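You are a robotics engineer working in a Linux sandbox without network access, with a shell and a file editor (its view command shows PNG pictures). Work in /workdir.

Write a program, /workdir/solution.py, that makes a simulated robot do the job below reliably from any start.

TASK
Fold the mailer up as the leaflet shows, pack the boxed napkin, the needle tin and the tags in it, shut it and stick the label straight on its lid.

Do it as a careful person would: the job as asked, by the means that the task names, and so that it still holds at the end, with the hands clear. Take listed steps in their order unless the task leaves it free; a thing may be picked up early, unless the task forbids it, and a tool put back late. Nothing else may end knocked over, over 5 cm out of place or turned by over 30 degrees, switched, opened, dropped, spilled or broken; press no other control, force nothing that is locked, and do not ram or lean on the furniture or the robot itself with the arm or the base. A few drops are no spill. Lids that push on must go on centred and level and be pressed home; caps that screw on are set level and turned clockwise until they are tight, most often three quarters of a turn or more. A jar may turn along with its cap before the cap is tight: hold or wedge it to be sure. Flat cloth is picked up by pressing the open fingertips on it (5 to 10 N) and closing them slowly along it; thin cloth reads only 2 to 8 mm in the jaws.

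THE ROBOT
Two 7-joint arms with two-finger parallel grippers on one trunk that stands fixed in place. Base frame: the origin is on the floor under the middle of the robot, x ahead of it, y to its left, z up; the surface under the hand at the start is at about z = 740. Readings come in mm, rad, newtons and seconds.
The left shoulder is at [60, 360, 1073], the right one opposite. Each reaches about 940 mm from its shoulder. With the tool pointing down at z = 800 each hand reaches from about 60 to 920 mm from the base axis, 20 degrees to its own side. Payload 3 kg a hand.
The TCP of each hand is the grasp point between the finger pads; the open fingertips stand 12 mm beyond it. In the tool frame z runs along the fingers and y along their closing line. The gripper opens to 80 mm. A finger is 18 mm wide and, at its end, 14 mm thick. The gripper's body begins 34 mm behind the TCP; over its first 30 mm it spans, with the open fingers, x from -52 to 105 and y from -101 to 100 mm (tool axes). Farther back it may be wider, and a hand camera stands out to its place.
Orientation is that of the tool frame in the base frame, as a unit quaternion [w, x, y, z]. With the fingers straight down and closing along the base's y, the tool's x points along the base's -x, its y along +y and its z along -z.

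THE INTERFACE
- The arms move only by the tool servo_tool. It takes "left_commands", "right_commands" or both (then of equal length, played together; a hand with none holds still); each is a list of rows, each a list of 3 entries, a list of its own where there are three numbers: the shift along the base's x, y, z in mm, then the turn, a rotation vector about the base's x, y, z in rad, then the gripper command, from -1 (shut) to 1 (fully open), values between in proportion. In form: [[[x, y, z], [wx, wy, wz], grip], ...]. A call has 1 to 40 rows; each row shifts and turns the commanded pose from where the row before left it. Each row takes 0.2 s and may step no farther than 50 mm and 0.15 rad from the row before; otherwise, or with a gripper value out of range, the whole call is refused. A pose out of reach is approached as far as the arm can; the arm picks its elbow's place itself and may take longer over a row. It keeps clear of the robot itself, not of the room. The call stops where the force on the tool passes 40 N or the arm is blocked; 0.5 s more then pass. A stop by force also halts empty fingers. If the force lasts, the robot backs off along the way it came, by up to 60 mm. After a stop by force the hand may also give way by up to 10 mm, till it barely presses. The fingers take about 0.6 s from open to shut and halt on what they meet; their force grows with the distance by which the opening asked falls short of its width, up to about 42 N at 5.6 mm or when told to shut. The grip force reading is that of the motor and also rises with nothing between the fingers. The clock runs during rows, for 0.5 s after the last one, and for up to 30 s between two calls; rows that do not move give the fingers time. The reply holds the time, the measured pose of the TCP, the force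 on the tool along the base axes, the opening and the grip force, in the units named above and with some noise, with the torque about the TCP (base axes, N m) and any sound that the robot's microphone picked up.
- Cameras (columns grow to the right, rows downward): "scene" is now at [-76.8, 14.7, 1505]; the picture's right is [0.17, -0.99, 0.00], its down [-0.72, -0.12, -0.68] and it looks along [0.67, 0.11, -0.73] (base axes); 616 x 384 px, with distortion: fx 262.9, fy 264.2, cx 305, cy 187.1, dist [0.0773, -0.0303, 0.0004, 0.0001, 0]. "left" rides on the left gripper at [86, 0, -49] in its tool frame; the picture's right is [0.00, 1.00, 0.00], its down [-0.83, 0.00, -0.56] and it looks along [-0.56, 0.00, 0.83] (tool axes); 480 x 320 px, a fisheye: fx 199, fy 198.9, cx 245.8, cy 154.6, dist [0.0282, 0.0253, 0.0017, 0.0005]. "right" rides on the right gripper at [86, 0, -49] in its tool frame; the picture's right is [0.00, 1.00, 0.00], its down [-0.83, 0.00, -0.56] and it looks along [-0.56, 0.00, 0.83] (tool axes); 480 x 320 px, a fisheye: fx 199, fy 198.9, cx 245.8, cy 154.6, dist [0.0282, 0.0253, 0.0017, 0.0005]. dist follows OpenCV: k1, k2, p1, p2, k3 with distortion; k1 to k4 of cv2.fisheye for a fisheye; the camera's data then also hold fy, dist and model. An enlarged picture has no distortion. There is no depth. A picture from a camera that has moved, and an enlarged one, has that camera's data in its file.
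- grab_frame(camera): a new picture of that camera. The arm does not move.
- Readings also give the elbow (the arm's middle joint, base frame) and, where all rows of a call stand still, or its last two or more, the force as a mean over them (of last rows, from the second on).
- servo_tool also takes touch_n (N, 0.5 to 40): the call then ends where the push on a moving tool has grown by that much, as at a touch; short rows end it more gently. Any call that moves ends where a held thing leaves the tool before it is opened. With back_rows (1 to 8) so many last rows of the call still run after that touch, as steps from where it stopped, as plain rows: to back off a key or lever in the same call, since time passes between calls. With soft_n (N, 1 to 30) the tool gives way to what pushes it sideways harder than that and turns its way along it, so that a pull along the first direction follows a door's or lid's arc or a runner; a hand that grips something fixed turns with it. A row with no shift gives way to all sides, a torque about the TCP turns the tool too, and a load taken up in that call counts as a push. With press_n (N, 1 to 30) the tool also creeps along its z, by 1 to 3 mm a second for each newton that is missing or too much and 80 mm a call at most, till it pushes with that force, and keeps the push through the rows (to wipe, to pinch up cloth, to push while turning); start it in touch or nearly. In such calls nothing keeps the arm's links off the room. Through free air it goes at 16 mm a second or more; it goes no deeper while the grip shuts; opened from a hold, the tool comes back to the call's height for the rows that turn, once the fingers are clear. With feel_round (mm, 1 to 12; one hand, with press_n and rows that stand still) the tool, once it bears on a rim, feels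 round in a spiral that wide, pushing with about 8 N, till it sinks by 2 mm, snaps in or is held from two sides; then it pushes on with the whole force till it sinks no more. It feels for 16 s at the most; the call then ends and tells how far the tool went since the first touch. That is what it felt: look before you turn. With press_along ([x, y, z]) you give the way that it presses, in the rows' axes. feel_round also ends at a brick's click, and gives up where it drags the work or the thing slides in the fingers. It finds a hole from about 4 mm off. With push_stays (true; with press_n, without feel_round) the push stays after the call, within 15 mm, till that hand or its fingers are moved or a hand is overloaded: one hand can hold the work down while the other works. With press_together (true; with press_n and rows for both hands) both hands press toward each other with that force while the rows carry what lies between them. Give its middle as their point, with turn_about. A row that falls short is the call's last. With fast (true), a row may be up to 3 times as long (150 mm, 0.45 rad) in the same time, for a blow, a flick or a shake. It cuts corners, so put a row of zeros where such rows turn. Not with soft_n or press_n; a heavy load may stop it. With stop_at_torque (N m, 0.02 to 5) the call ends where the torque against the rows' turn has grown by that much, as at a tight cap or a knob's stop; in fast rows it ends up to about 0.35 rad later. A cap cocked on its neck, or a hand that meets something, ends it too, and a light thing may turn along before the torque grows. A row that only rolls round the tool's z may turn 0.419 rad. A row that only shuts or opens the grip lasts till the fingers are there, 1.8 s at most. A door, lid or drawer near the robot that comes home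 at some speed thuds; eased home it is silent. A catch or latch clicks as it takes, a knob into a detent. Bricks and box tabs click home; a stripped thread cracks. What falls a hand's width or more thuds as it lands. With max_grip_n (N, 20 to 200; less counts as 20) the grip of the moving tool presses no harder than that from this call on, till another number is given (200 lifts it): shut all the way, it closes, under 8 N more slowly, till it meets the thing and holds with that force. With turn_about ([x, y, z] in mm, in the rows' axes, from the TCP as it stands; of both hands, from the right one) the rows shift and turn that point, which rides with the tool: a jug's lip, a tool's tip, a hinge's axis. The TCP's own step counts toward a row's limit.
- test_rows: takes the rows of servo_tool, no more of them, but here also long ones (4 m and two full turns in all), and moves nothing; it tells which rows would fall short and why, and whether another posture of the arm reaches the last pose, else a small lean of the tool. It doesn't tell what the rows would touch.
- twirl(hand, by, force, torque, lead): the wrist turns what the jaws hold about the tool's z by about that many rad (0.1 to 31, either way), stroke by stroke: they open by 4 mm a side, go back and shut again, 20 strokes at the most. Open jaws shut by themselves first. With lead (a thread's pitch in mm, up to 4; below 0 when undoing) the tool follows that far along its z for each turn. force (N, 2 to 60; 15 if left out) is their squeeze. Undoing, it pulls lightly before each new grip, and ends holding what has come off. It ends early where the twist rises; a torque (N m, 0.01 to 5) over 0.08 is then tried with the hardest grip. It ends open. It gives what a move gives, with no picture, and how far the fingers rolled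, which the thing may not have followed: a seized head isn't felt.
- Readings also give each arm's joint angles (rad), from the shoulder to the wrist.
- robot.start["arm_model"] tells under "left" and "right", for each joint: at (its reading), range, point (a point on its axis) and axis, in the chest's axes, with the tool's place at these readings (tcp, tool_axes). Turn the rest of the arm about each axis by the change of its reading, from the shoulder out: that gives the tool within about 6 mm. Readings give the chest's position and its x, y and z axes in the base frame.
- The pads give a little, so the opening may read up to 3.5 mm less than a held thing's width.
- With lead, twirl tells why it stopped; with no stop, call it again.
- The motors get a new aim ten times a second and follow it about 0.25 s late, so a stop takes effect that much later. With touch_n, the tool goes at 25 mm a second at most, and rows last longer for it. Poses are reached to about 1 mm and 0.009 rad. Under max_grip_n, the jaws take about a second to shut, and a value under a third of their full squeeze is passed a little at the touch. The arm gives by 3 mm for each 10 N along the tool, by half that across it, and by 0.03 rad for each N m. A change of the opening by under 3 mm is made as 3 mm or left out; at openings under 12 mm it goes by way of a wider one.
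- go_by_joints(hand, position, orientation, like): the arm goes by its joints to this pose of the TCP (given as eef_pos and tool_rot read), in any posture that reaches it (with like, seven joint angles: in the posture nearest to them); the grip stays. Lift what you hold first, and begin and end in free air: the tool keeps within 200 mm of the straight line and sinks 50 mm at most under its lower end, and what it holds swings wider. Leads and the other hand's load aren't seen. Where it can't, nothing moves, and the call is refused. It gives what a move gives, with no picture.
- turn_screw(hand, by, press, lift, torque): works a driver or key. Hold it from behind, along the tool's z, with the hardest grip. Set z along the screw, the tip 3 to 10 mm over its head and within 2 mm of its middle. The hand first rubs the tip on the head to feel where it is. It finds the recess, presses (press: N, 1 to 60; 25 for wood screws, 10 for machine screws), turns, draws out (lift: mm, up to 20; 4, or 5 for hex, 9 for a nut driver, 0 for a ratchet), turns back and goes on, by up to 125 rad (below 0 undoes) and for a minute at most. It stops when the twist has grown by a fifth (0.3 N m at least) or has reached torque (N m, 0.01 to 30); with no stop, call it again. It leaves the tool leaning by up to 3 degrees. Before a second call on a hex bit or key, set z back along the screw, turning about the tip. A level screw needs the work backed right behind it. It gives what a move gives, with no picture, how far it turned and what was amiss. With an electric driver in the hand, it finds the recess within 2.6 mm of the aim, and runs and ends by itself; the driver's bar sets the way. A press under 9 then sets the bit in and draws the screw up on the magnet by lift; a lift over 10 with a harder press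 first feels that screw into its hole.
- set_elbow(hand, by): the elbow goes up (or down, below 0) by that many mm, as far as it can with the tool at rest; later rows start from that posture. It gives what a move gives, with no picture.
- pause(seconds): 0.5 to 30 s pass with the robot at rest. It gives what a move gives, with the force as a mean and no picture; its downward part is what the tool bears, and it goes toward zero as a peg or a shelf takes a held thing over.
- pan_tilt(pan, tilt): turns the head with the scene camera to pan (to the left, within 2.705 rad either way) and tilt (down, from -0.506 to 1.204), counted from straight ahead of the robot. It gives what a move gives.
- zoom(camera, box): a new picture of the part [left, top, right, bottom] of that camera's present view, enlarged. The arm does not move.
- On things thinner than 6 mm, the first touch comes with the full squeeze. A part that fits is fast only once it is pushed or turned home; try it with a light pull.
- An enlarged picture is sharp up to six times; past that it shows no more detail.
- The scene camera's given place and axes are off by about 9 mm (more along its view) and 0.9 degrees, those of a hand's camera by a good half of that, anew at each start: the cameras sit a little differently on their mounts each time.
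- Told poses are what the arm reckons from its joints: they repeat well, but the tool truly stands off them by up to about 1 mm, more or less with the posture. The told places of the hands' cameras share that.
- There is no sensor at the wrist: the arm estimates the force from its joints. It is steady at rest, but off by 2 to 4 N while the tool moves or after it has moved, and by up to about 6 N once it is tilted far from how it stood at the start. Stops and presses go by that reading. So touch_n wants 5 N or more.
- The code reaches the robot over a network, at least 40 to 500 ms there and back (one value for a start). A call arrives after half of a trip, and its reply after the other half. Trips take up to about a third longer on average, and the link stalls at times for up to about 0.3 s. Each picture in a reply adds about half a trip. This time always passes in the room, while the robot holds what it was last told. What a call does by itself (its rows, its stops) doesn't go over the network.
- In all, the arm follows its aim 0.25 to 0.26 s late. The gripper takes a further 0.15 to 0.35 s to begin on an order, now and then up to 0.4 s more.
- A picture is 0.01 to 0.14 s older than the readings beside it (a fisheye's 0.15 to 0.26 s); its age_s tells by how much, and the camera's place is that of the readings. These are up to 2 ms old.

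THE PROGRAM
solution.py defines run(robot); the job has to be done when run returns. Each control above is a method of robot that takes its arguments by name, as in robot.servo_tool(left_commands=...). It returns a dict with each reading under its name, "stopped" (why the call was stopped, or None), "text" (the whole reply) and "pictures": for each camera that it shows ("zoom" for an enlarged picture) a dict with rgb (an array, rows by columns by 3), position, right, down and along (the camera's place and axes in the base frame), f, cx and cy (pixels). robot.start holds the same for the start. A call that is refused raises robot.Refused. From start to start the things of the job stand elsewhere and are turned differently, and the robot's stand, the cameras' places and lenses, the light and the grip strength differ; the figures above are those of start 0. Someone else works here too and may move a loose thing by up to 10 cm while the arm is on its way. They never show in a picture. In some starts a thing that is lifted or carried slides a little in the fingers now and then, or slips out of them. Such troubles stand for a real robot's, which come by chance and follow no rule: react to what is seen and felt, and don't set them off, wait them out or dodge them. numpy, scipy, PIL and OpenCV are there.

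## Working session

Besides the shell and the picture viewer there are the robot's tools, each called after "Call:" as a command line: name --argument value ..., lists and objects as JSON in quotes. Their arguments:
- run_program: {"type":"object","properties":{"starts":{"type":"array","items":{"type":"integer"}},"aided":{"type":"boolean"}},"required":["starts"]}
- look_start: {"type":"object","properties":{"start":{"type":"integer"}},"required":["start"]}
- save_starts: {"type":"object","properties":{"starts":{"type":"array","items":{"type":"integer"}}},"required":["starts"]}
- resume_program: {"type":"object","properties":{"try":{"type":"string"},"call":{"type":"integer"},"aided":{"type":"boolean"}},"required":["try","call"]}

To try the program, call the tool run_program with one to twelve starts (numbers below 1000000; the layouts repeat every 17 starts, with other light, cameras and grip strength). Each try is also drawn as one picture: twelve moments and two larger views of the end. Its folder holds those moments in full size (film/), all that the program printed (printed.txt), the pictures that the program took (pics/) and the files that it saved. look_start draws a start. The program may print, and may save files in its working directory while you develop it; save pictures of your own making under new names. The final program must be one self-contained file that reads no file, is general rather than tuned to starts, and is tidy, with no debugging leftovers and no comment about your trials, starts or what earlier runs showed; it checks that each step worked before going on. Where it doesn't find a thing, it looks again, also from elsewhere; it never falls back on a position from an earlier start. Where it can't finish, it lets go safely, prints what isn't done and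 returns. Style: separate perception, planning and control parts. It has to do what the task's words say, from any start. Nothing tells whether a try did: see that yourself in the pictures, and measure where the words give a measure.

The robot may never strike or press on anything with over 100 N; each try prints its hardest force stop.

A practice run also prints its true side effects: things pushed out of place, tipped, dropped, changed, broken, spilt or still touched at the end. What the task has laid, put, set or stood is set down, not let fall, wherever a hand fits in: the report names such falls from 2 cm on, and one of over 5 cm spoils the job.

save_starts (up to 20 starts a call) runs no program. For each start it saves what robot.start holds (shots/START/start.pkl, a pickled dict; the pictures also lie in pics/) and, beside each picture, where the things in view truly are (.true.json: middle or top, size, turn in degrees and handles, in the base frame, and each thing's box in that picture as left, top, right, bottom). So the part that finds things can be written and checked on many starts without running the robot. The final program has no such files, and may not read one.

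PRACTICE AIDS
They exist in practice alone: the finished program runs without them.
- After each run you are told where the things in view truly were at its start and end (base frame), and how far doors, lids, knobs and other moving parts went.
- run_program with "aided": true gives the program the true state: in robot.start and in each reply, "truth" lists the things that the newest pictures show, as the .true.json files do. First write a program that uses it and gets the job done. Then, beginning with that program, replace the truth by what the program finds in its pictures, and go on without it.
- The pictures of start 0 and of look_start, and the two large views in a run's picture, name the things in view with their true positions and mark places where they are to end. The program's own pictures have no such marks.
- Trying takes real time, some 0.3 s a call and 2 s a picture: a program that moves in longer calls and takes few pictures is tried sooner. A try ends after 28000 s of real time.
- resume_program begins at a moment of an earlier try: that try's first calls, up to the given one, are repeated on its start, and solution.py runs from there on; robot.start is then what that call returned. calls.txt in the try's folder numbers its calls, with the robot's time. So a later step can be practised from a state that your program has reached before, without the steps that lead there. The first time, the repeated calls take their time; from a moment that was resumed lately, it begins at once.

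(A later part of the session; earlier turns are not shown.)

```bash
cd /workdir && cat cfg.json && ls && wc -l src/*.py && cat dev.py && cat x1.py
```

```text
{"exp":"x1.py","hand":"right"}
L.sh
S.sh
__pycache__
build.sh
c.py
c2.py
cfg.json
dev.py
ed.py
fitk.py
gap.py
geo.py
items.py
layouts.py
lib.py
model.py
old_solution.py
ops.py
pics
place1.py
prog.py
runs
sheet.py
shots
show.sh
solution.py
src
start0
state
view
x1.py
z.sh
   255 src/p1_geometry.py
   327 src/p2_perception.py
   120 src/p3_planning.py
   407 src/p4_moves.py
   171 src/p5_planner.py
   153 src/p6_control.py
   534 src/p7_job.py
   232 src/p8_rest.py
    80 src/p9_run.py
  2279 total
import pickle, os, sys, traceback, json, time
np.set_printoptions(precision=1, suppress=True, linewidth=200)
CFG=json.load(open('/workdir/cfg.json'))
NAMES={'front':'mailer front wall','back':'mailer back wall','lid':'mailer lid','tuck':'mailer tuck flap'}
for s_ in HANDS:
    for a_,b_ in (('outer','outer wall'),('top','wall top'),('inner','inner wall'),('front ear','front ear'),('back ear','back ear'),('wing','lid wing')): NAMES[f'{s_} {a_}']=f'mailer {s_} {b_}'
SHORT=lambda n:''.join(w[0] for w in n.split()) if ' ' in n else n[0].upper()
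T={}; FRESH=set(); LOG=open('log.txt','w'); PICS=[]
def log(*a): print(*a,file=LOG,flush=True)
def both(*a): print(*a,flush=True); log(*a)
def I(v): return '('+','.join('%d'%round(x) for x in v)+')'
def caller():
    for f in traceback.extract_stack()[::-1][2:]:
        if f.filename.endswith('solution.py') and f.name not in('go','grip','_play','call','_creep','rise','views','pause','<listcomp>','swing'): return f'{f.name}:{f.lineno}'
def angles(all_=False): return ' '.join(f"{SHORT(k)}{T[n]['now']:.0f}" for k,n in NAMES.items() if n in T and (all_ or not B or len(B[0].fixed)<12 or k in('lid','tuck','left wing','right wing')) and (all_ or n in FRESH) and abs(T[n]['now'])>1.5)
_call=Motion.call
def call(self,control,**kw):
    r=_call(self,control,**kw)
    if 'pictures' in r and r['pictures']: PICS.append((control,kw,r['pictures'],r.get('truth'),r.get('time')))
    if r.get('truth') is not None: FRESH.clear()
    for t in r.get('truth') or []: T[t['name']]=t; FRESH.add(t['name'])
    if control=='go_by_joints': log('  swing',caller(),kw['hand'][0],'t%.0f'%r['time'],I(kw['position']),np.array(r[kw['hand']+'_joint angles']))
    if control not in('grab_frame','zoom'):
        extra=[l[:150] for l in r['text'].split('\n') if not l.startswith(('time','left_','right_','chest','head pan','left joints allow','right joints allow','stops so far'))]
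        if extra: log('   !',caller(),extra)
        if r['stopped']: log('   STOP',caller(),r['stopped'][:70])
    return r
Motion.call=call
_go=Motion.go
def go(self,moves,*a,**k):
    try: return _go(self,moves,*a,**k)
    finally: log(f"  {caller():22s} t{self.state['time']:.0f}",*[f"{h[0]} at{I(self.where(h))} lag{I((self.measured(h).position-self.aims[h].position)@self.frame.axes)} F{I(self.force(h))} w{self.width(h):.0f}" for h in moves],'|',angles()+(things(B[0]) if B else ''))
B=[]
Motion.go=go
_fit=fit_mailer
def fit_mailer(views,frame,folds,loose=None,**k):
    s=_fit(views,frame,folds,loose,**k); e=''
    if 'mailer' in T: m=T['mailer']; e='err%s yaw%.1f'%(s.frame.to_local(m['centre'])[:2],wrap(m['yaw']-s.frame.yaw))+('' if 'mailer' in FRESH else '(old)')
    log('  SEE',caller(),len(views),I(s.frame),'sup',s.support,'mis %.2f'%s.misfit,e,' '.join(f"{SHORT(n)}{s.folds[n]:.0f}/{T[NAMES[n]]['now']:.0f}" for n in loose or {} if NAMES[n] in FRESH))
    return s
_fb=find_block
def find_block(views,name,block,*a,**k):
    t0=time.time(); b,sc=_fb(views,name,block,*a,**k); e=''
    if name in T: m=T[name]; e='err%s yaw%.1f z%.0f'%(b.frame.to_local(m['centre'])[:2],wrap(m['yaw']-b.frame.yaw,180),m['centre'][2]-740)+('' if name in FRESH else '(old)')
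    log('  FIND',caller(),name,I(b.frame),'score %.2f'%sc,e,'%.1fs'%(time.time()-t0)); return b,sc
def things(b):
    out=''
    for n in (*ITEMS,'label'):
        if n in T and b.mailer:
            m=T[n]; p=b.mailer.to_local(m['centre'])
            if np.hypot(*p[:2])<160: out+=f" {n[-6:]}{I(p)}y{wrap(m['yaw']-T['mailer']['yaw'],180):.1f}"+(f"t{m['tilt']:.0f}" if m.get('tilt',0)>2 else '')
    return out
def key(st): return '/workdir/state/n_%.1f_%.0f_%.0f.pkl'%(st['time'],*[np.sum(st[h+'_eef_pos'])/3 for h in HANDS])
SAVED=('mailer','folds','seen_folds','things')
def save(b,name):
    b.motion.pause(0.5); room=b.planner.room.__dict__
    plain=lambda v:('B',tuple(v.frame),*v[1:]) if isinstance(v,Block) else ('F',*v) if isinstance(v,Frame) else {k:plain(x) for k,x in v.items()} if isinstance(v,dict) else v
    pickle.dump((name,{k:plain(v) for k,v in b.__dict__.items() if k not in('motion','eyes','planner','source')},room,{k:(c.gains,c.errors) for k,c in b.eyes.cameras.items()},b.eyes.scene.picture,{h:tuple(p) for h,p in b.motion.aims.items()},T),open(key(b.motion.state),'wb'))
def nearest(st):
    import glob
    me=np.array([st['time'],*[np.sum(st[h+'_eef_pos'])/3 for h in HANDS]])
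    def d(f): return np.abs((np.array([float(v) for v in os.path.basename(f)[2:-4].split('_')[:3]])-me)*(0.15,1,1)).sum()
    f=min(glob.glob('/workdir/state/n_*.pkl'),key=d); log('state',f,d(f)); return f
def load(robot):
    name,d,room,cams,scene,aims,t=pickle.load(open(nearest(robot.start),'rb')); T.update(t)
    rich=lambda v:Block(Frame(*v[1]),*v[2:]) if isinstance(v,tuple) and v[:1]==('B',) else Frame(*v[1:]) if isinstance(v,tuple) and v[:1]==('F',) else {k:rich(x) for k,x in v.items()} if isinstance(v,dict) else v
    robot.start['pictures']={k:scene for k in cams}; robot.start.setdefault('arm_model',pickle.load(open('/workdir/shots/0/start.pkl','rb'))['arm_model'])
    b=Bench(robot); b.__dict__.update({k:rich(v) for k,v in d.items()}); R=Room.__new__(Room); R.__dict__.update(room); b.planner=Planner(b.motion.arms,R,b.things)
    if name=='right_side' and not b.fixed:
        L=['front','back']+[f'{h} {p}' for h in HANDS for p in ('outer','top','inner','front ear','back ear')]; b.folds.update(dict.fromkeys(L,89.5)); b.fixed.update(L)
    for k,c in b.eyes.cameras.items(): c.gains,c.errors=cams[k]
    b.eyes.scene=View(b.eyes.cameras['scene'],scene); b.motion.aims={h:Pose(*p) for h,p in aims.items()}; b.motion.frame=b.mailer
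    return b,name
_T=Trouble.__init__
def tinit(self,*a):
    _T(self,*a); log('  TROUBLE',a,[f'{f.name}:{f.lineno}' for f in traceback.extract_stack()[:-1] if f.filename.endswith('solution.py')][-6:],angles(True))
Trouble.__init__=tinit
_lk=Bench.likeliest
def lk(self,views,panel,angs):
    r=_lk(self,views,panel,angs); sc=[int(agreement(views,self.mailer,{**self.folds,panel:a})) for a in angs]
    log('  LIKE',caller(),panel,r,'true %.0f'%T.get(NAMES[panel],{}).get('now',-999),dict(zip(angs,[v-max(sc) for v in sc]))); return r
Bench.likeliest=lk
def run(robot):
    b,done=load(robot) if robot.start['time']>0 else (Bench(robot),None)
    if CFG.get('exp') and robot.start['time']>0:
        B.append(b); b.motion.aims={h:b.motion.measured(h).opened(b.motion.width(h)) for h in HANDS}; b.motion.call('zoom',camera='scene',box=[150,100,450,300])
        m=T['mailer']; b.mailer=b.motion.frame=Frame(*m['centre'][:2],m['yaw'])
        try: exec(open('/workdir/'+CFG['exp']).read(),{**globals(),'b':b,'motion':b.motion,'bench':b})
        except Trouble as e: both('trouble',e)
        b.eyes.enlarged(b.mailer.to_base((0,40,30)),200); both('end',angles(True),things(b)); return
    B.append(b); S=steps(b); names=[s.action.__name__ for s in S]; t0=time.time(); line=[]
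    try:
        for step in S[names.index(done)+1 if done else 0:]:
            n=step.action.__name__; log('==== begin',n)
            if not perform(b,step,CFG.get('attempts',4)): both('FAILED',n); break
            save(b,n); log('==',n,'t%.1f'%b.motion.state['time'],'r%.0f'%(time.time()-t0),I(b.mailer),angles(),things(b))
            if n==CFG.get('stop'): break
        if n!=CFG.get('stop'): leave(b)
    finally:
        if b.mailer: b.eyes.enlarged(b.mailer.to_base((0,40,30)),200); both('end r%.0f'%(time.time()-t0),angles(True),things(b))
        pickle.dump((PICS,{k:(c.gains,c.errors) for k,c in b.eyes.cameras.items()}),open('pics.pkl','wb'))
hand=CFG['hand']; side=Side(hand); holder=OTHER[hand]
motion.aims[holder]=motion.aims[holder].opened(0).raised(-2); motion.aims[hand]=motion.aims[hand].opened(15)
def show(tag): motion.call('zoom',camera='scene',box=[150,100,450,300]); both(tag,'F',I(motion.force(hand)),'w%.1f'%motion.width(hand),'gf%.0f'%motion.state[hand+'_finger_force'],'c',motion.clicks,' '.join(a for a in angles(True).split() if a[0]=='B' or a[:2] in(hand[0]+'t',hand[0]+'i',hand[0]+'o')))
show('start')
motion.go({hand:[side.palm(75,0,15)]},step=2)
motion._play({hand:[motion.aims[hand].opened(0)]*8},max_grip_n=20); show('shut')
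for h in (70,67,64,61,58,56,54):
    if motion.force(hand)[2]>32 or motion.clicks: break
    motion.go({hand:side.palm(h,0,0)},step=1,slack=25); show(h)
motion.go({hand:[side.palm(62,0,0)]},step=1,slack=25); show('back')
motion.go({hand:[side.palm(62,0,15)]*4},step=1,slack=25); show('open')
for h in (59,56):
    motion.go({hand:side.palm(h,-4,15)},step=1,slack=25); show(h)
```

```bash
cd /workdir && cat src/p1_geometry.py src/p3_planning.py
```

```text
"""Fold a roll-end mailer, pack three things in it, shut it and label it.

Lengths are in mm and angles in degrees. The mailer's frame lies on the table
under the middle of its base, with x toward its right wall and y toward its lid.
"""
import copy
import itertools
import re
from typing import NamedTuple

import cv2
import numpy as np
from scipy.optimize import least_squares
from scipy.spatial.transform import Rotation


class Trouble(Exception):
    """A step did not work."""


# =============================================================================
# Geometry and the shapes of the things
# =============================================================================

TABLE_Z = 740.0
HANDS = ("left", "right")


def sin(angle):
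    return np.sin(np.radians(angle))


def cos(angle):
    return np.cos(np.radians(angle))


def wrap(angle, period=360.0):
    return (angle + period / 2) % period - period / 2


def unit(vectors):
    return vectors / np.maximum(np.linalg.norm(vectors, axis=-1, keepdims=True), 1e-9)


def turn(axis, angle):
    return cv2.Rodrigues(np.radians(angle) * np.array(axis, float))[0]


def rx(angle):
    return turn((1, 0, 0), angle)


def ry(angle):
    return turn((0, 1, 0), angle)


def rz(angle):
    return turn((0, 0, 1), angle)


def grid(*axes):
    """Every combination of the given values, one to a row."""
    return np.stack(np.meshgrid(*axes, indexing="ij"), -1).reshape(-1, len(axes)).astype(float)


class Pose(NamedTuple):
    """Where a hand's TCP is, how it is turned and how far it is open (None: as before)."""

    position: np.ndarray
    axes: np.ndarray
    width: float = None

    def shifted(self, x=0.0, y=0.0, z=0.0):
        return self._replace(position=self.position + (x, y, z))

    def raised(self, z):
        return self.shifted(z=z)

    def drawn_back(self, distance):
        return self._replace(position=self.position - distance * self.axes[:, 2])

    def opened(self, width):
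        return self._replace(width=width)


class Frame(NamedTuple):
    """A place and heading on the table."""

    x: float
    y: float
    yaw: float

    @property
    def origin(self):
        return np.array([self.x, self.y, TABLE_Z])

    @property
    def axes(self):
        return rz(self.yaw)

    def to_base(self, points):
        return self.origin + np.asarray(points, float) @ self.axes.T

    def to_local(self, points):
        return (np.asarray(points, float) - self.origin) @ self.axes

    def place(self, pose):
        return Pose(self.to_base(pose.position), self.axes @ pose.axes, pose.width)

    def local(self, pose):
        return Pose(self.to_local(pose.position), self.axes.T @ pose.axes, pose.width)

    def moved(self, x, y, yaw=0.0):
        return Frame(*self.to_base((x, y, 0))[:2], self.yaw + yaw)

    def toward(self, other, share):
        return Frame(self.x + share * (other.x - self.x), self.y + share * (other.y - self.y),
                     self.yaw + share * wrap(other.yaw - self.yaw))

    def offset(self, other, radius=150.0):
        """How far apart the two frames put points within the radius."""
        return np.hypot(self.x - other.x, self.y - other.y) + radius * abs(np.radians(wrap(self.yaw - other.yaw)))


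BASE = Frame(0.0, 0.0, 0.0)


def to_base_all(frames, points):
    """The points as each row (x, y, yaw) of frames places them."""
    x, y, yaw = np.asarray(frames, float).T[:, :, None]
    px, py, pz = np.asarray(points, float).T
    return np.stack([x + cos(yaw) * px - sin(yaw) * py, y + sin(yaw) * px + cos(yaw) * py, 0 * x + TABLE_Z + pz], -1)


class Block(NamedTuple):
    """An upright box about the origin of a frame."""

    frame: Frame
    length: float
    width: float
    bottom: float
    top: float

    def corners(self):
        return self.frame.to_base(grid((-self.length / 2, self.length / 2), (-self.width / 2, self.width / 2),
                                       (self.bottom, self.top)))

    def distance(self, points):
        """How far the points are from the block and from the space under it."""
        beyond = np.abs(self.frame.to_local(points)) - (self.length / 2, self.width / 2, self.top)
        return np.linalg.norm(np.maximum(beyond, 0), axis=-1) + np.minimum(beyond.max(-1), 0)


def rim_samples(polygon, spacing):
    """Points along a convex polygon, and its outward direction at each."""
    polygon = np.array(polygon, float)
    points, outward = [], []
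    for start, end in zip(polygon, np.roll(polygon, -1, 0)):
        count = max(1, round(np.linalg.norm(end - start) / spacing))
        normal = unit((end - start)[::-1] * (1, -1))
        normal *= np.sign(normal @ (start - polygon.mean(0)))
        points += [start + (end - start) * (k + 0.5) / count for k in range(count)]
        outward += [normal] * count
    return np.array(points), np.array(outward)


class Panel(NamedTuple):
    parent: str
    crease: tuple
    axis: tuple
    outline: list


def mailer_panels():
    def mirrored(points, sx=1, sy=1):
        return [(sx * x, sy * y) for x, y in points]

    def across(half):
        return half + mirrored(half[::-1], sx=-1)

    def along(half):
        return half + mirrored(half[::-1], sy=-1)

    ear = [(85, 54.5), (132.4, 54.5), (132.4, 98), (108, 113.4), (85, 113.4)]
    wing = [(77, 118.5), (99, 128), (119, 143.5), (133.4, 163), (133.4, 190.4), (77, 211.2)]
    panels = {
        "base": Panel(None, (0, 0), (1, 0, 0), across([(88.2, -51.5), (88.2, 51.5)])),
        "front": Panel("base", (0, -51.5), (-1, 0, 0), across([(85, -116.5), (85, -51.5)])),
        "back": Panel("base", (0, 51.5), (1, 0, 0), across([(85, 51.5), (85, 116.5)])),
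        "lid": Panel("back", (0, 116.5), (1, 0, 0), across([(77, 116.5), (77, 216.4)])),
        "tuck": Panel("lid", (0, 216.4), (1, 0, 0), across([(72.3, 216.4), (72.3, 257), (67, 270.5), (55, 276.4)])),
    }
    for sign, side in ((-1, "left"), (1, "right")):
        for name, parent, x, outline in (
                ("front ear", "front", 85, mirrored(ear, sy=-1)),
                ("back ear", "back", 85, ear),
                ("wing", "lid", 77, wing),
                ("outer", "base", 88.2, along([(88.2, 52.5), (153.5, 52.5)])),
                ("top", side + " outer", 153.5, along([(153.5, 49), (160.3, 49)])),
                ("inner", side + " top", 160.3, along([(160.3, 48.6), (223.2, 45.6)]))):
            panels[f"{side} {name}"] = Panel(parent, (sign * x, 0), (0, -sign, 0), mirrored(outline, sx=sign))
    return panels


class Mailer:
    """The card's panels, hinged at their creases. Folds are angles by panel name."""

    CARD = 3.0
    PANELS = mailer_panels()
    SAMPLES = [rim_samples(panel.outline, 7.0) for panel in PANELS.values()]
    RIM = np.concatenate([points for points, _ in SAMPLES])
    OUTWARD = np.concatenate([outward for _, outward in SAMPLES])
    OWNER = np.concatenate([[k] * len(points) for k, (points, _) in enumerate(SAMPLES)])

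    def __init__(self, folds):
        placed = {None: (np.array([0, 0, self.CARD / 2]), np.eye(3))}
        for name, panel in self.PANELS.items():
            origin, axes = placed[panel.parent]
            crease = np.array([*panel.crease, 0.0])
            fold = turn(panel.axis, folds.get(name, 0.0))
            placed[name] = origin + axes @ (crease - fold @ crease), axes @ fold
        self.origins, self.axes = (np.array([placed[name][k] for name in self.PANELS]) for k in (0, 1))

    def points(self, owners, flat, height=0.0):
        """Where points of the flat blank have come to."""
        flat = np.column_stack([flat, np.broadcast_to(height, len(flat))])
        return self.origins[owners] + np.einsum("nij,nj->ni", self.axes[owners], flat)

    def rim(self, outside=0.0, height=0.0):
        return self.points(self.OWNER, self.RIM + outside * self.OUTWARD, height)

    @classmethod
    def belongs(cls, *names):
        return np.isin(cls.OWNER, [list(cls.PANELS).index(name) for name in names])


BOARD_TOP, FEEDER_TOP, ITEM_HEIGHT, LID_TOP = 6.0, 81.0, 16.0, 68.0
LABEL_WIDTH, LABEL_LENGTH = 50.0, 75.0
ITEMS = {"boxed napkin": (120.0, 50.0), "needle tin": (55.0, 33.0), "tags": (55.0, 38.0)}


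def feeder_under(label):
    """The feeder, given the label that it offers. The label's free end points along its -y."""
    return Block(label.frame.moved(0, 46), 120.0, 118.0, BOARD_TOP, FEEDER_TOP)


def open_box(frame):
    """The room that the formed box takes up, with its lid laid back."""
    return Block(frame.moved(0, 60), 182.0, 228.0, 0.0, 125.0)


def resting(item, board):
    """The item at the height of what it lies on."""
    bottom = BOARD_TOP if board.distance(item.corners() * (1, 1, 0) + (0, 0, TABLE_Z)).min() < -3 else 0.0
    return item._replace(bottom=bottom, top=bottom + ITEM_HEIGHT)


# =============================================================================
# Planning: the hands and arms
# =============================================================================

TIP, CAMERA = (0.0, 0.0, 12.0), (86.0, 0.0, -49.0)
FINGER_HALF, FINGER_THICK, FINGER_POINTS = 8.7, 14.0, 20
FINGERS_DOWN = np.array([[0.0, -1, 0], [-1, 0, 0], [0, 0, -1]])


def tool(spin=0.0, lean_x=0.0, lean_y=0.0):
    """Fingers down. At spin 0 they close along x and the camera looks toward y; the hand's body leans to x and y."""
    return rx(-lean_y) @ ry(lean_x) @ rz(spin) @ FINGERS_DOWN


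def touching(point, axes, width=None, part=TIP):
    """The pose that puts a part of the hand (in tool axes) on the point."""
    return Pose(np.asarray(point, float) - axes @ np.asarray(part, float), axes, width)


def standing(point, axes, width=0.0):
    """The pose that puts the lowest edge or corner of the fingertips on the point."""
    low = -np.sign(axes[2, :2]) * (np.abs(axes[2, :2]) > 0.03) * (FINGER_HALF, width / 2 + FINGER_THICK)
    return touching(point, axes, width, (*low, TIP[2]))


def hand_points(pose):
    """Points on the outside of a hand: fingers, body, back box, camera and wrist."""
    half = (pose.width or 0.0) / 2
    points = np.concatenate([
        grid((-9, 9), (-half - 14, -half, half, half + 14), (12, 0)),
        grid((-10, 10), (-half - 25, half + 25), (-15,)),
        grid((-23, 23), np.linspace(-101, 101, 9), (-34,)),
        grid((-30, 30), np.linspace(-101, 101, 5), (-52, -100)),
        grid((-54,), (-20, 20), (-47, -84)),
        grid((77, 110), (-15, 15), (-49, -85)),
        grid((-35, 35), (-35, 35), (-150, -220))])
    return pose.position + points @ pose.axes.T


class Arm:
    """An arm's kinematics, from the model that the robot gives."""

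    def __init__(self, start, hand):
        model = start["arm_model"][hand]
        chest, axes = np.array(start["chest position"]), np.array(start["chest axes"])
        self.rest, self.limits = np.array(model["at"]), np.array(model["range"])
        self.points, self.axes = chest + np.array(model["point"]) @ axes, np.array(model["axis"]) @ axes
        self.tcp, self.tool = chest + np.array(model["tcp"]) @ axes, (np.array(model["tool_axes"]) @ axes).T
        self.mirror = 1 if hand == "left" else -1
        self.shoulder, elbow, wrist = self.points[[1, 3, 5]]
        self.upper_arm, self.forearm = np.linalg.norm(elbow - self.shoulder), np.linalg.norm(wrist - elbow)
        self.hand_length = (self.tcp - wrist) @ self.tool[:, 2]
        self.wrist_offset = np.linalg.norm(np.cross(self.tcp - wrist, self.tool[:, 2]))

    def forward(self, angles):
        rotation, shift, points, axes = np.eye(3), np.zeros(3), [], []
        for point, axis, angle in zip(self.points, self.axes, np.degrees(angles - self.rest)):
            points.append(rotation @ point + shift)
            axes.append(rotation @ axis)
            step = turn(axis, angle)
            shift, rotation = shift + rotation @ (point - step @ point), rotation @ step
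        return Pose(rotation @ self.tcp + shift, rotation @ self.tool), np.array(points), np.array(axes)

    def solve(self, pose, angles, margin=0.05):
        """Joint angles near the given ones that reach the pose, or None."""
        low, high = self.limits[:, 0] + margin, self.limits[:, 1] - margin
        angles = np.clip(angles, low, high)
        for _ in range(40):
            now, points, axes = self.forward(angles)
            error = np.concatenate([(pose.position - now.position) / 300,
                                    cv2.Rodrigues(pose.axes @ now.axes.T)[0].ravel()])
            if np.abs(error).max() < 2e-3:
                return angles
            jacobian = np.hstack([np.cross(axes, now.position - points) / 300, axes]).T
            for _ in range(2):
                step = jacobian.T @ np.linalg.solve(jacobian @ jacobian.T + 2e-3 * np.eye(6), error)
                jacobian[:, (angles + step < low) | (angles + step > high)] = 0
            angles = np.clip(angles + step * min(1.0, 0.4 / max(np.abs(step).max(), 1e-9)), low, high)
        return None

    def room(self, angles):
        """How far the joints are from their stops, and the elbow and wrist from being stretched or low, in rad."""
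        points = self.forward(angles)[1]
        stretch = self.upper_arm + self.forearm - np.linalg.norm(points[5] - self.shoulder)
        return min(np.abs(angles[:, None] - self.limits).min(), stretch / 100, (points[3, 2] - self.shoulder[2] + 60) / 300,
                   (points[5, 2] - TABLE_Z - 100) / 100)

    def upright(self, positions, axes):
        """With the elbow up: the distance from shoulder to wrist, the wrist's bend (as a sine) and its roll."""
        along = axes[..., 2]
        flange = positions - self.hand_length * along - self.shoulder
        radial = unit(flange * (1, 1, 0))

        def across(direction):
            return unit(direction - (direction * along).sum(-1, keepdims=True) * along)

        wrist = flange - self.wrist_offset * across(radial)
        span = np.linalg.norm(wrist, axis=-1)
        corner = (span ** 2 + self.forearm ** 2 - self.upper_arm ** 2) / (2 * span * self.forearm)
        pitch = (np.arcsin(wrist[..., 2] / span) - np.arccos(np.clip(corner, -1, 1)))[..., None]
        forearm = np.cos(pitch) * unit(wrist * (1, 1, 0)) + np.sin(pitch) * np.array([0, 0, 1])
        side = across(forearm + 0.3 * radial)
        roll = -self.mirror * np.arctan2((side * axes[..., 1]).sum(-1), -(side * axes[..., 0]).sum(-1))
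        middle = self.limits[6].mean()
        return span, (forearm * across(radial)).sum(-1), middle + wrap(roll - middle, 2 * np.pi)

    def strain(self, positions, axes):
        """0 for poses in easy reach, and over 1 where they get out of reach."""
        span, bend, roll = self.upright(positions, axes)
        roll_room = np.diff(self.limits[6])[0] / 2 - np.abs(roll - self.limits[6].mean())
        shortfalls = ((span - (self.upper_arm + self.forearm - 32)) / 25, (265 - span) / 35,
                      (-0.15 - bend) / 0.25, (0.2 - roll_room) / 0.15)
        return sum(np.maximum(shortfall, 0) ** 2 for shortfall in shortfalls)

    def posture(self, pose):
        """Roughly the joint angles for the pose with the elbow up."""
        x, y, _ = pose.position - self.hand_length * pose.axes[:, 2] - self.shoulder
        return np.array([-self.mirror * np.arctan2(y, x), 0.3, 0, 2.1, 0, 0.9, self.upright(*pose[:2])[2]])
```

```bash
cd /workdir && cat src/p4_moves.py
```

```text
# =============================================================================
# Planning: the ways of the hands round the card, in the mailer's frame
# =============================================================================

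SIDES = {"left": -1, "right": 1}
OTHER = {"left": "right", "right": "left"}


class Task(NamedTuple):
    """A piece of work: where the mailer best lies for it, the hands' key poses and the spots that need the table."""

    nominal: Frame
    poses: list
    borne: list = ()


def between(points, count):
    """Evenly spaced points along each leg of a polyline, without its start."""
    points = np.array(points, float)
    return [a + (b - a) * k / count for a, b in zip(points, points[1:]) for k in range(1, count + 1)]


class Flap:
    """Fingertip poses round a flap that lies flat, by the angle to which it is lifted about its crease."""

    def __init__(self, crease, heading, length, width):
        self.crease, self.axes = np.array([*crease, 0.0]), rz(heading + 90)
        self.heading, self.length, self.width = heading, length, width
        self.outward = -self.axes[:, 1]

    def pose(self, inward, height, lean, part=(-FINGER_HALF, 0, TIP[2])):
        return touching(self.crease + self.axes @ (0, inward, height), self.axes @ tool(0, 0, -lean), self.width, part)

    def shifted(self, inward):
        return Flap((self.crease - inward * self.outward)[:2], self.heading, self.length, self.width)

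    def _edge(self, angle):
        return -self.length * cos(angle) - 1.5 * sin(angle), 1.5 - 1.5 * cos(angle) + self.length * sin(angle)

    def at_edge(self, angle, push, height):
        """The fingertips' side against the flap's edge."""
        inward, up = self._edge(angle)
        return self.pose(inward + push, up + height, -1.5)

    def stroke(self, top, push, height):
        """Up to an angle. The push along the flap keeps its crease on the table."""
        return [self.at_edge(angle, push * np.interp(angle, (0, 25, 38, 50), (1, 1.25, 1.15, 0.7)), height)
                for angle in np.linspace(0, top, top // 4)[1:]]

    def off_edge(self, angle):
        return self.pose(-(self.length + 8) * cos(angle), (self.length + 8) * sin(angle), -1.5)

    def under(self, angle, lean, push):
        """The fingers reaching down past the edge, which slides on them."""
        inward, up = self._edge(angle)
        return self.pose(inward + push + 18 * sin(lean), max(up - 18 * cos(lean), 1 + 17.4 * sin(lean)), lean)

    def on_face(self, angle, radius, lean):
        """The fingertips against the flap's outer face."""
        off = 1.5 + FINGER_HALF * abs(sin(angle + lean))
        return self.pose(-radius * cos(angle) - off * sin(angle), 1.5 + radius * sin(angle) - off * cos(angle), lean, TIP)


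class Crease(NamedTuple):
    """How one hand folds a flap past its place, so that it springs back to rest, while the other holds the card."""

    panel: str
    hand: str
    flap: Flap
    hold: Pose
    end: float
    rest: float
    radius: float
    leans: tuple

    def ready(self):
        return {self.hand: self.flap.at_edge(0, -9, 0), OTHER[self.hand]: self.hold}

    def sweep(self):
        return [self.flap.under(angle, self.leans[0], push) for angle, push in [(20, -6)] + [(a, 0.5) for a in range(20, 77, 5)]]

    def over(self):
        return [self.flap.on_face(angle, np.interp(angle, (80, 130), (self.flap.length - 18, self.radius)),
                                  np.interp(angle, (80, 125), self.leans))
                for angle in np.linspace(80, self.end, int((self.end - 80) / 7) + 2)]

    def pressed(self, beyond, depth):
        return self.flap.on_face(self.end + beyond, self.radius, self.leans[1]).raised(-depth)

    def release(self):
        return [self.flap.on_face(angle, self.radius + 2, self.leans[1])
                for angle in np.linspace(self.end - 20, self.rest - 18, 5)]

    def task(self, nominal):
        poses = [(self.hand, pose) for pose in (self.ready()[self.hand], self.sweep()[-1], self.over()[-1])]
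        spots = [pose.position + pose.axes @ (0, side * (pose.width / 2 + 7), 12)
                 for pose in self.ready().values() for side in (-1, 1)]
        return Task(nominal, poses + [(OTHER[self.hand], self.hold)], spots)


def holding(x, y, axes, width):
    return standing((x, y, Mailer.CARD), axes, width)


CREASES = {crease.panel: crease for crease in (
    Crease("left inner", "left", Flap((-158, 0), 180, 65.5, 44), holding(55, 0, tool(90, 25), 50), 170, 90, 42, (0, 0)),
    Crease("right inner", "right", Flap((158, 0), 0, 65.5, 44), holding(-15, 0, tool(-90, -8), 50), 170, 90, 42, (0, 20)),
    Crease("right wing", "right", Flap((77, 175), 0, 56.4, 2), holding(-45, 175, tool(-90, -25), 40), 170, 95, 38, (0, 25)),
    Crease("left wing", "left", Flap((-77, 175), 180, 56.4, 2), holding(45, 175, tool(90, 25), 2), 170, 95, 38, (0, 25)),
    Crease("tuck", "left", Flap((0, 216.4), 90, 60, 44), holding(0, 138, tool(0, 0, -25), 50), 122, 67, 40, (22, 25)),
    Crease("front", "right", Flap((0, -51.5), -90, 65, 44), holding(0, 38, tool(-180, 0, 25), 50), 150, 88, 46, (22, 28)))}
FRONT_STOP = Flap((-25, -51.5), -90, 65, 44)


def in_corner(sx, sy, axes, slack=3.0):
    """Shut fingers on the table in the notch between an ear and an outer wall of the flat blank."""
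    face = grid(np.linspace(-FINGER_HALF, FINGER_HALF, 5), np.linspace(-14, 14, 5), [TIP[2]]) @ axes.T
    floor = face[:, 2].min()
    extent = (face[face[:, 2] < floor + 2, :2] * (sx, sy)).min(0)
    return Pose(np.array([*((np.array([132.4, 52.5]) + slack - extent) * (sx, sy)), -floor]), axes, 0.0)


def on_inner_wall(hand, lean=0.0, width=0.0):
    """A pinch on the upright inner wall of the hand's side, while the outer wall lies flat."""
    side = SIDES[hand]
    return touching((side * (159.5 + 34.5 * sin(lean)), 0, 1.5 + 34.5 * cos(lean) - lean / 3), tool(0, side * lean), width)


def handles(folds):
    """The hands and open poses by which the mailer can be held, as far as it is folded."""
    if folds.get("left outer"):
        return [(hand, touching((0, -51.5, 53), tool(spin), 24.0)) for hand in HANDS for spin in (-90, 90)]
    return [(hand, on_inner_wall(hand, width=50.0)) for hand in HANDS if folds.get(hand + " inner")]


def on_wing(back, lid, x=-77.0, height=22.0, width=0.0, spin=-180):
    """A pinch on a folded wing, which steers the lid and the back wall by their angles."""
    hinge = np.array([x, 51.5 + 65 * cos(back), 1.5 + 65 * sin(back)])
    return Pose(hinge + rx(back + lid) @ (0, 50, height), rx(back + lid) @ tool(spin), width)


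def wing_path(*angles):
    return [on_wing(back, lid) for back, lid in between(angles, 6)]


class Ear:
    """One finger wipes an ear of an upright wall inward, and then presses it onto that wall."""

    RADIUS = 32.0

    def __init__(self, hand, end):
        self.sx, self.sy = SIDES[hand], 1 if end == "back" else -1
        self.panel, self.wall, self.wall_rest = f"{hand} {end} ear", end, 69 if end == "back" else 76
        self.width = 62.0 if end == "back" else 32.0
        self.crease = np.array([self.sx * 85, self.sy * 51.5, 38])

    def _point(self, angle, radius, off):
        return self.crease + (self.sx, self.sy, 0) * (rz(-angle) @ (radius, off, 0))

    def wipe(self, angle, off=1.5, width=None):
        width = width or (self.width if self.sy > 0 else 16.0)
        return touching(self._point(angle, self.RADIUS, off - width / 2), tool(self.sx * self.sy * (90 - angle)), width)

    def press(self, angle):
        radius = self.RADIUS - np.interp(angle, (90, 130, 172), (FINGER_HALF, 4, 2))
        point = self._point(angle, radius, 1.5) - (self.sx * self.width / 2, self.sy * FINGER_HALF, 0)
        return touching(point, tool(), self.width)

    def ready(self):
        return self.wipe(0, 50, 76)

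    def close_in(self):
        return [self.wipe(0, off, max(width, self.width)) for off, width in ((42, 68), (34, 62), (26, 46), (18, 32))] \
            + [self.wipe(0, 10), self.wipe(0)]

    def quarter(self):
        return [self.wipe(angle) for angle in range(10, 91, 10)]

    def over(self):
        return [self.press(90)] + [self.press(angle) for angle in range(90, 180, 8)] + [self.press(176).shifted(y=self.sy * 7)]

    def release(self):
        return [self.press(angle) for angle in range(170, 89, -20)]


class Side:
    """Raising an outer wall, rolling its inner wall in over the ears and pressing the tab home."""

    def __init__(self, hand):
        self.side = SIDES[hand]

    def lift(self, angle, lean, width=0.0, reach=36.0):
        """A pinch on the inner wall, with the outer wall at the angle."""
        x, z = 88.2 + 72.1 * cos(angle) - reach * sin(lean), 1.5 + 72.1 * sin(angle) + reach * cos(lean)
        return touching((self.side * x, 22, z), tool(0, -self.side * lean), width)

    def outer_finger(self, x, z, width, lean=0.0):
        return touching((self.side * x, 6, z), tool(0, self.side * lean), width, (0, -self.side * width / 2, TIP[2]))

    def palm(self, z, lean, width=15.0):
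        return touching((self.side * 84, 6, z), tool(0, self.side * lean), width, (0, 0, -34))

    def front_hold(self, angle=91.0, width=0.0):
        """The other hand's pinch on the front wall."""
        tilt = rx(90 - angle)
        return touching((0, -51.5, 1.5) + tilt @ (-self.side * 48, 0, 44.5), tilt @ tool(self.side * 90, -self.side * 34), width)

    def raising(self):
        return [self.lift(angle, min(0, (40 - angle) * 0.6)) for angle in range(8, 89, 8)]

    def _inner_finger(self, x, z):
        return self.outer_finger(x + FINGER_THICK + 62, z, 62)

    def behind(self):
        return [self._inner_finger(165, 140), self._inner_finger(165, 98)]

    def rolling(self):
        return [self._inner_finger(x, z) for x, z in ((110, 100), (60, 100), (42, 92), (32, 78))]

    def straddling(self):
        return [self.outer_finger(31 + FINGER_THICK + width, z, width) for z, width in ((60, 62), (50, 52), (40, 46), (29, 45))]

    def regaining(self):
        """Straddling a wall that has been rolled in before and has sprung back."""
        return [self.outer_finger(*way) for way in ((200, 120, 62, 35), (200, 38, 62, 35), (91, 45, 62, 35),
                                                    (91, 42, 56, 18), (90, 29, 45, 2))]

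    def squeezing(self):
        return [self.outer_finger(90, 29, width, 2) for width in (45, 40, 35, 30, 25, 20, 15, 15, 15)]


def round_lid(angle, radius, edge, lean=0.0):
    """A corner of the shut fingers about the lid's hinge: angle 0 is straight back, edge 1 the corner toward the back."""
    return touching((0, 51.5 + radius * cos(angle), 66.5 + radius * sin(angle)), tool(-90, 0, lean), 0.0,
                    (0, FINGER_THICK * edge, TIP[2]))


def on_lid(z):
    """The hand's flank on the lid's front, with the fingers before the box."""
    return touching((0, -56, z), tool(-90, 0, -2), 0.0, (0, 25, -34))


LID_LIFTING = [round_lid(angle, radius, -1) for angle, radius in ((16, 150), (18, 125), (23, 106))]
LID_FOLDING = [round_lid(angle, np.interp(angle, (23, 90, 140), (106, 104, 103)), np.interp(angle, (75, 125), (-1, 1)))
               for angle in np.linspace(23, 160, 22)[1:]]
LID_RETURN = [round_lid(angle, 105, 1) for angle in (150, 135, 120, 105)] + [round_lid(105, 150, 1)]
LID_TUCKING = [round_lid(angle, radius, 1, lean) for angle, radius, lean in (
    (112, 150, 0), (116, 120, 0), (122, 100, 0), (128, 90, 0), (140, 90, 0), (150, 90, 0), (160, 90, -5),
    (170, 90, -10), (177, 91, -10), (178, 106, -6))]
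WALL_HOLD = touching((89.7, 0, 68), tool(90, 35), 66.0, (-1, 0, TIP[2]))


class Grip(NamedTuple):
    """A way to take an item, in its own frame: where along it, the hand's spin, and its lean about the closing line."""

    item: Block
    offset: float
    spin: float
    lean: float = 0.0

    DEPTH = 6.0

    @property
    def span(self):
        return self.item.width if self.spin % 180 else self.item.length

    def at(self, height, width):
        return touching((self.offset, 0, height + FINGER_HALF * abs(sin(self.lean)) / 2), tool(self.spin) @ ry(self.lean), width)

    def around(self, room=20.0):
        return self.at(max(self.item.bottom + self.DEPTH, BOARD_TOP + 2.5), self.span + room)

    def in_box(self, level, turned):
        """Over the stack of items. The hand's body has to stay above the walls."""
        grip = self._replace(offset=-self.offset, spin=self.spin + 180) if turned else self
        return grip.at(max(24, Mailer.CARD + level * ITEM_HEIGHT + self.DEPTH + 1), 0.0)


def grips(item, offsets, leans=(0,)):
    if item.length > 80:
        return [Grip(item, *way) for way in itertools.product(offsets, (-90, 90), leans)]
    return [Grip(item, 0, *way) for way in itertools.product((-90, 90, 0, 180), leans)]


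class Shift(NamedTuple):
    """A way to move an item to a better spot: the hand's first and last pose in its frame, and whether it grips."""

    cost: float
    start: Pose
    end: Pose
    gripped: bool
    goal: Frame


def pushing(item, heading, distance, spin, lean_along, lean_across):
    """Shut fingers behind an item, and where they have pushed it by the distance."""
    behind = (item.width if heading % 180 else item.length) / 2 + FINGER_THICK
    axes = rz(heading) @ tool(spin, lean_along, lean_across)
    height = BOARD_TOP + 2.5 + np.abs(axes[2, :2]) @ (FINGER_HALF, FINGER_THICK)
    return [touching(rz(heading) @ (x - behind, 0, height), axes, 0.0) for x in (-10, distance)]


LABEL_PLACE = np.array([20.0, 1.5, LID_TOP])
LABEL_WATCH = touching(LABEL_PLACE + (0, 105, 175), tool(90, -30, 15), 0.0, CAMERA)


class LabelGrip(NamedTuple):
    """A nearly level hand that pinches a label's free end and bends it upward.

    The hand comes askew by the slant, and the middle of its pads is at x and y on the label.
    """

    slant: float
    x: float
    y: float = -30.0

    @property
    def slope(self):
        return np.interp(abs(self.slant), (0, 25, 45, 60), (30, 33, 40, 46))

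    @property
    def hang(self):
        return self.slope + 7 * cos(self.slope)

    def _at(self, point, width):
        axes = max((rx(-self.slope) @ rz(self.slant) @ tool(spin, 0, -90) for spin in (90, -90)),
                   key=lambda axes: axes[2, 0])
        return touching(point + np.array([self.x, 0, 0]), axes, width, (0, 0, 5))

    def at_feeder(self, y, z, width=0.0):
        return self._at((0, self.y + y, FEEDER_TOP + z), width)

    def taking(self):
        return [self.at_feeder(*way) for way in ((-40, 130, 36), (-35, 4, 36), (0, 3, 36), (10, 130))]

    def _round_far_edge(self, angle, chord):
        return LABEL_PLACE + (0, LABEL_LENGTH / 2 - 1, 0) + rx(-angle) @ (0, chord * (self.y - LABEL_LENGTH / 2), 0)

    def held(self, height):
        """The pose with the label's far edge at the height over its place."""
        return self._at(self._round_far_edge(self.hang, 1.0), 0.0).raised(height)

    def held_plane(self, height):
        """The middle and the axes of the label in that pose."""
        axes = rx(-self.hang)
        return self._round_far_edge(self.hang, 1.0) + (0, 0, height) - self.y * axes[:, 1], axes

    def landing(self):
        """The pads circle the far edge, so that the label settles on the lid from there."""
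        return [self._at(self._round_far_edge(angle, chord), 0.0)
                for angle, chord in zip(np.linspace(self.hang, 19, 5), np.linspace(1, 0.95, 5))]

    def loosed(self, width, back=0.0):
        """The last pose of the landing, with the upper finger raised."""
        return self.landing()[-1].opened(width).shifted(*rx(-self.slope) @ (0, 0, width / 2) - (0, back, 0))

    def laying(self):
        return [self.held(110), self.landing()[-1], self.loosed(12, 55)]

    def slipped(self, label):
        """The grip, given the frame in which the label shows in its plane."""
        x, y, _ = label.to_local(BASE.to_base((self.x, self.y, 0)))
        return LabelGrip(self.slant - label.yaw, x, y)

    def pin(self, z):
        """The other hand's fingertips on the label's far end."""
        return standing(LABEL_PLACE + (0, 28, z), rz(self.slant) @ tool(0, 0, 38))


def dabs():
    """Presses all over the label, in its own frame. The lid gives a little toward its front."""
    return [touching((x, y, LID_TOP + z), tool(), 0.0) for y in (30, 15, 0, -15, -30) for x in (-12, 12)
            for z in (3, y / 25 - 6, y / 25 - 6, y / 25 - 6, 3)]


def crease_task(nominal, *panels):
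    tasks = [CREASES[panel].task(nominal) for panel in panels]
    return Task(nominal, sum((task.poses for task in tasks), []), sum((task.borne for task in tasks), []))


def back_task():
    front = CREASES["front"].task(Frame(500, 220, -35))
    wing = [("left", on_wing(*angles)) for angles in ((0, 0), (65, -72), (160, -145))]
    return front._replace(poses=front.poses + wing + [("right", FRONT_STOP.pose(-14, 12, 30))])


def ears_task(hand):
    poses = [(hand, pose) for ear in (Ear(hand, "back"), Ear(hand, "front"))
             for pose in (ear.ready(), ear.wipe(90), ear.press(176))]
    nominal = Frame(500, 215, -65) if hand == "right" else Frame(500, 230, -105)
    return Task(nominal, poses + [(OTHER[hand], on_inner_wall(OTHER[hand], 12))], [(0, 0, 0)])


def side_task(hand):
    side = Side(hand)
    poses = [(hand, pose) for pose in (side.lift(0, 0, 50), side.raising()[-1], side.behind()[-1], side.palm(55, -9))]
    return Task(Frame(530, 210, -90), poses + [(OTHER[hand], side.front_hold(82, 50))], grid((-88, 88), (-35,), (0,)))


def box_task(label_grip):
    """Packing, shutting and labelling. The box is turned so that the hand with the label can come to it."""
    poses = [("left", pose) for pose in (LID_LIFTING[0], LID_TUCKING[-2], on_lid(63), label_grip.pin(0))]
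    poses += [("right", WALL_HOLD), ("right", touching((20, 0, 24), tool(90), 55))]
    yaw = -90 + np.clip(label_grip.slant, -30, 15) - label_grip.slant
    return Task(Frame(540, 200, yaw), poses, grid((-88, 88), (-45,), (0,)))
```

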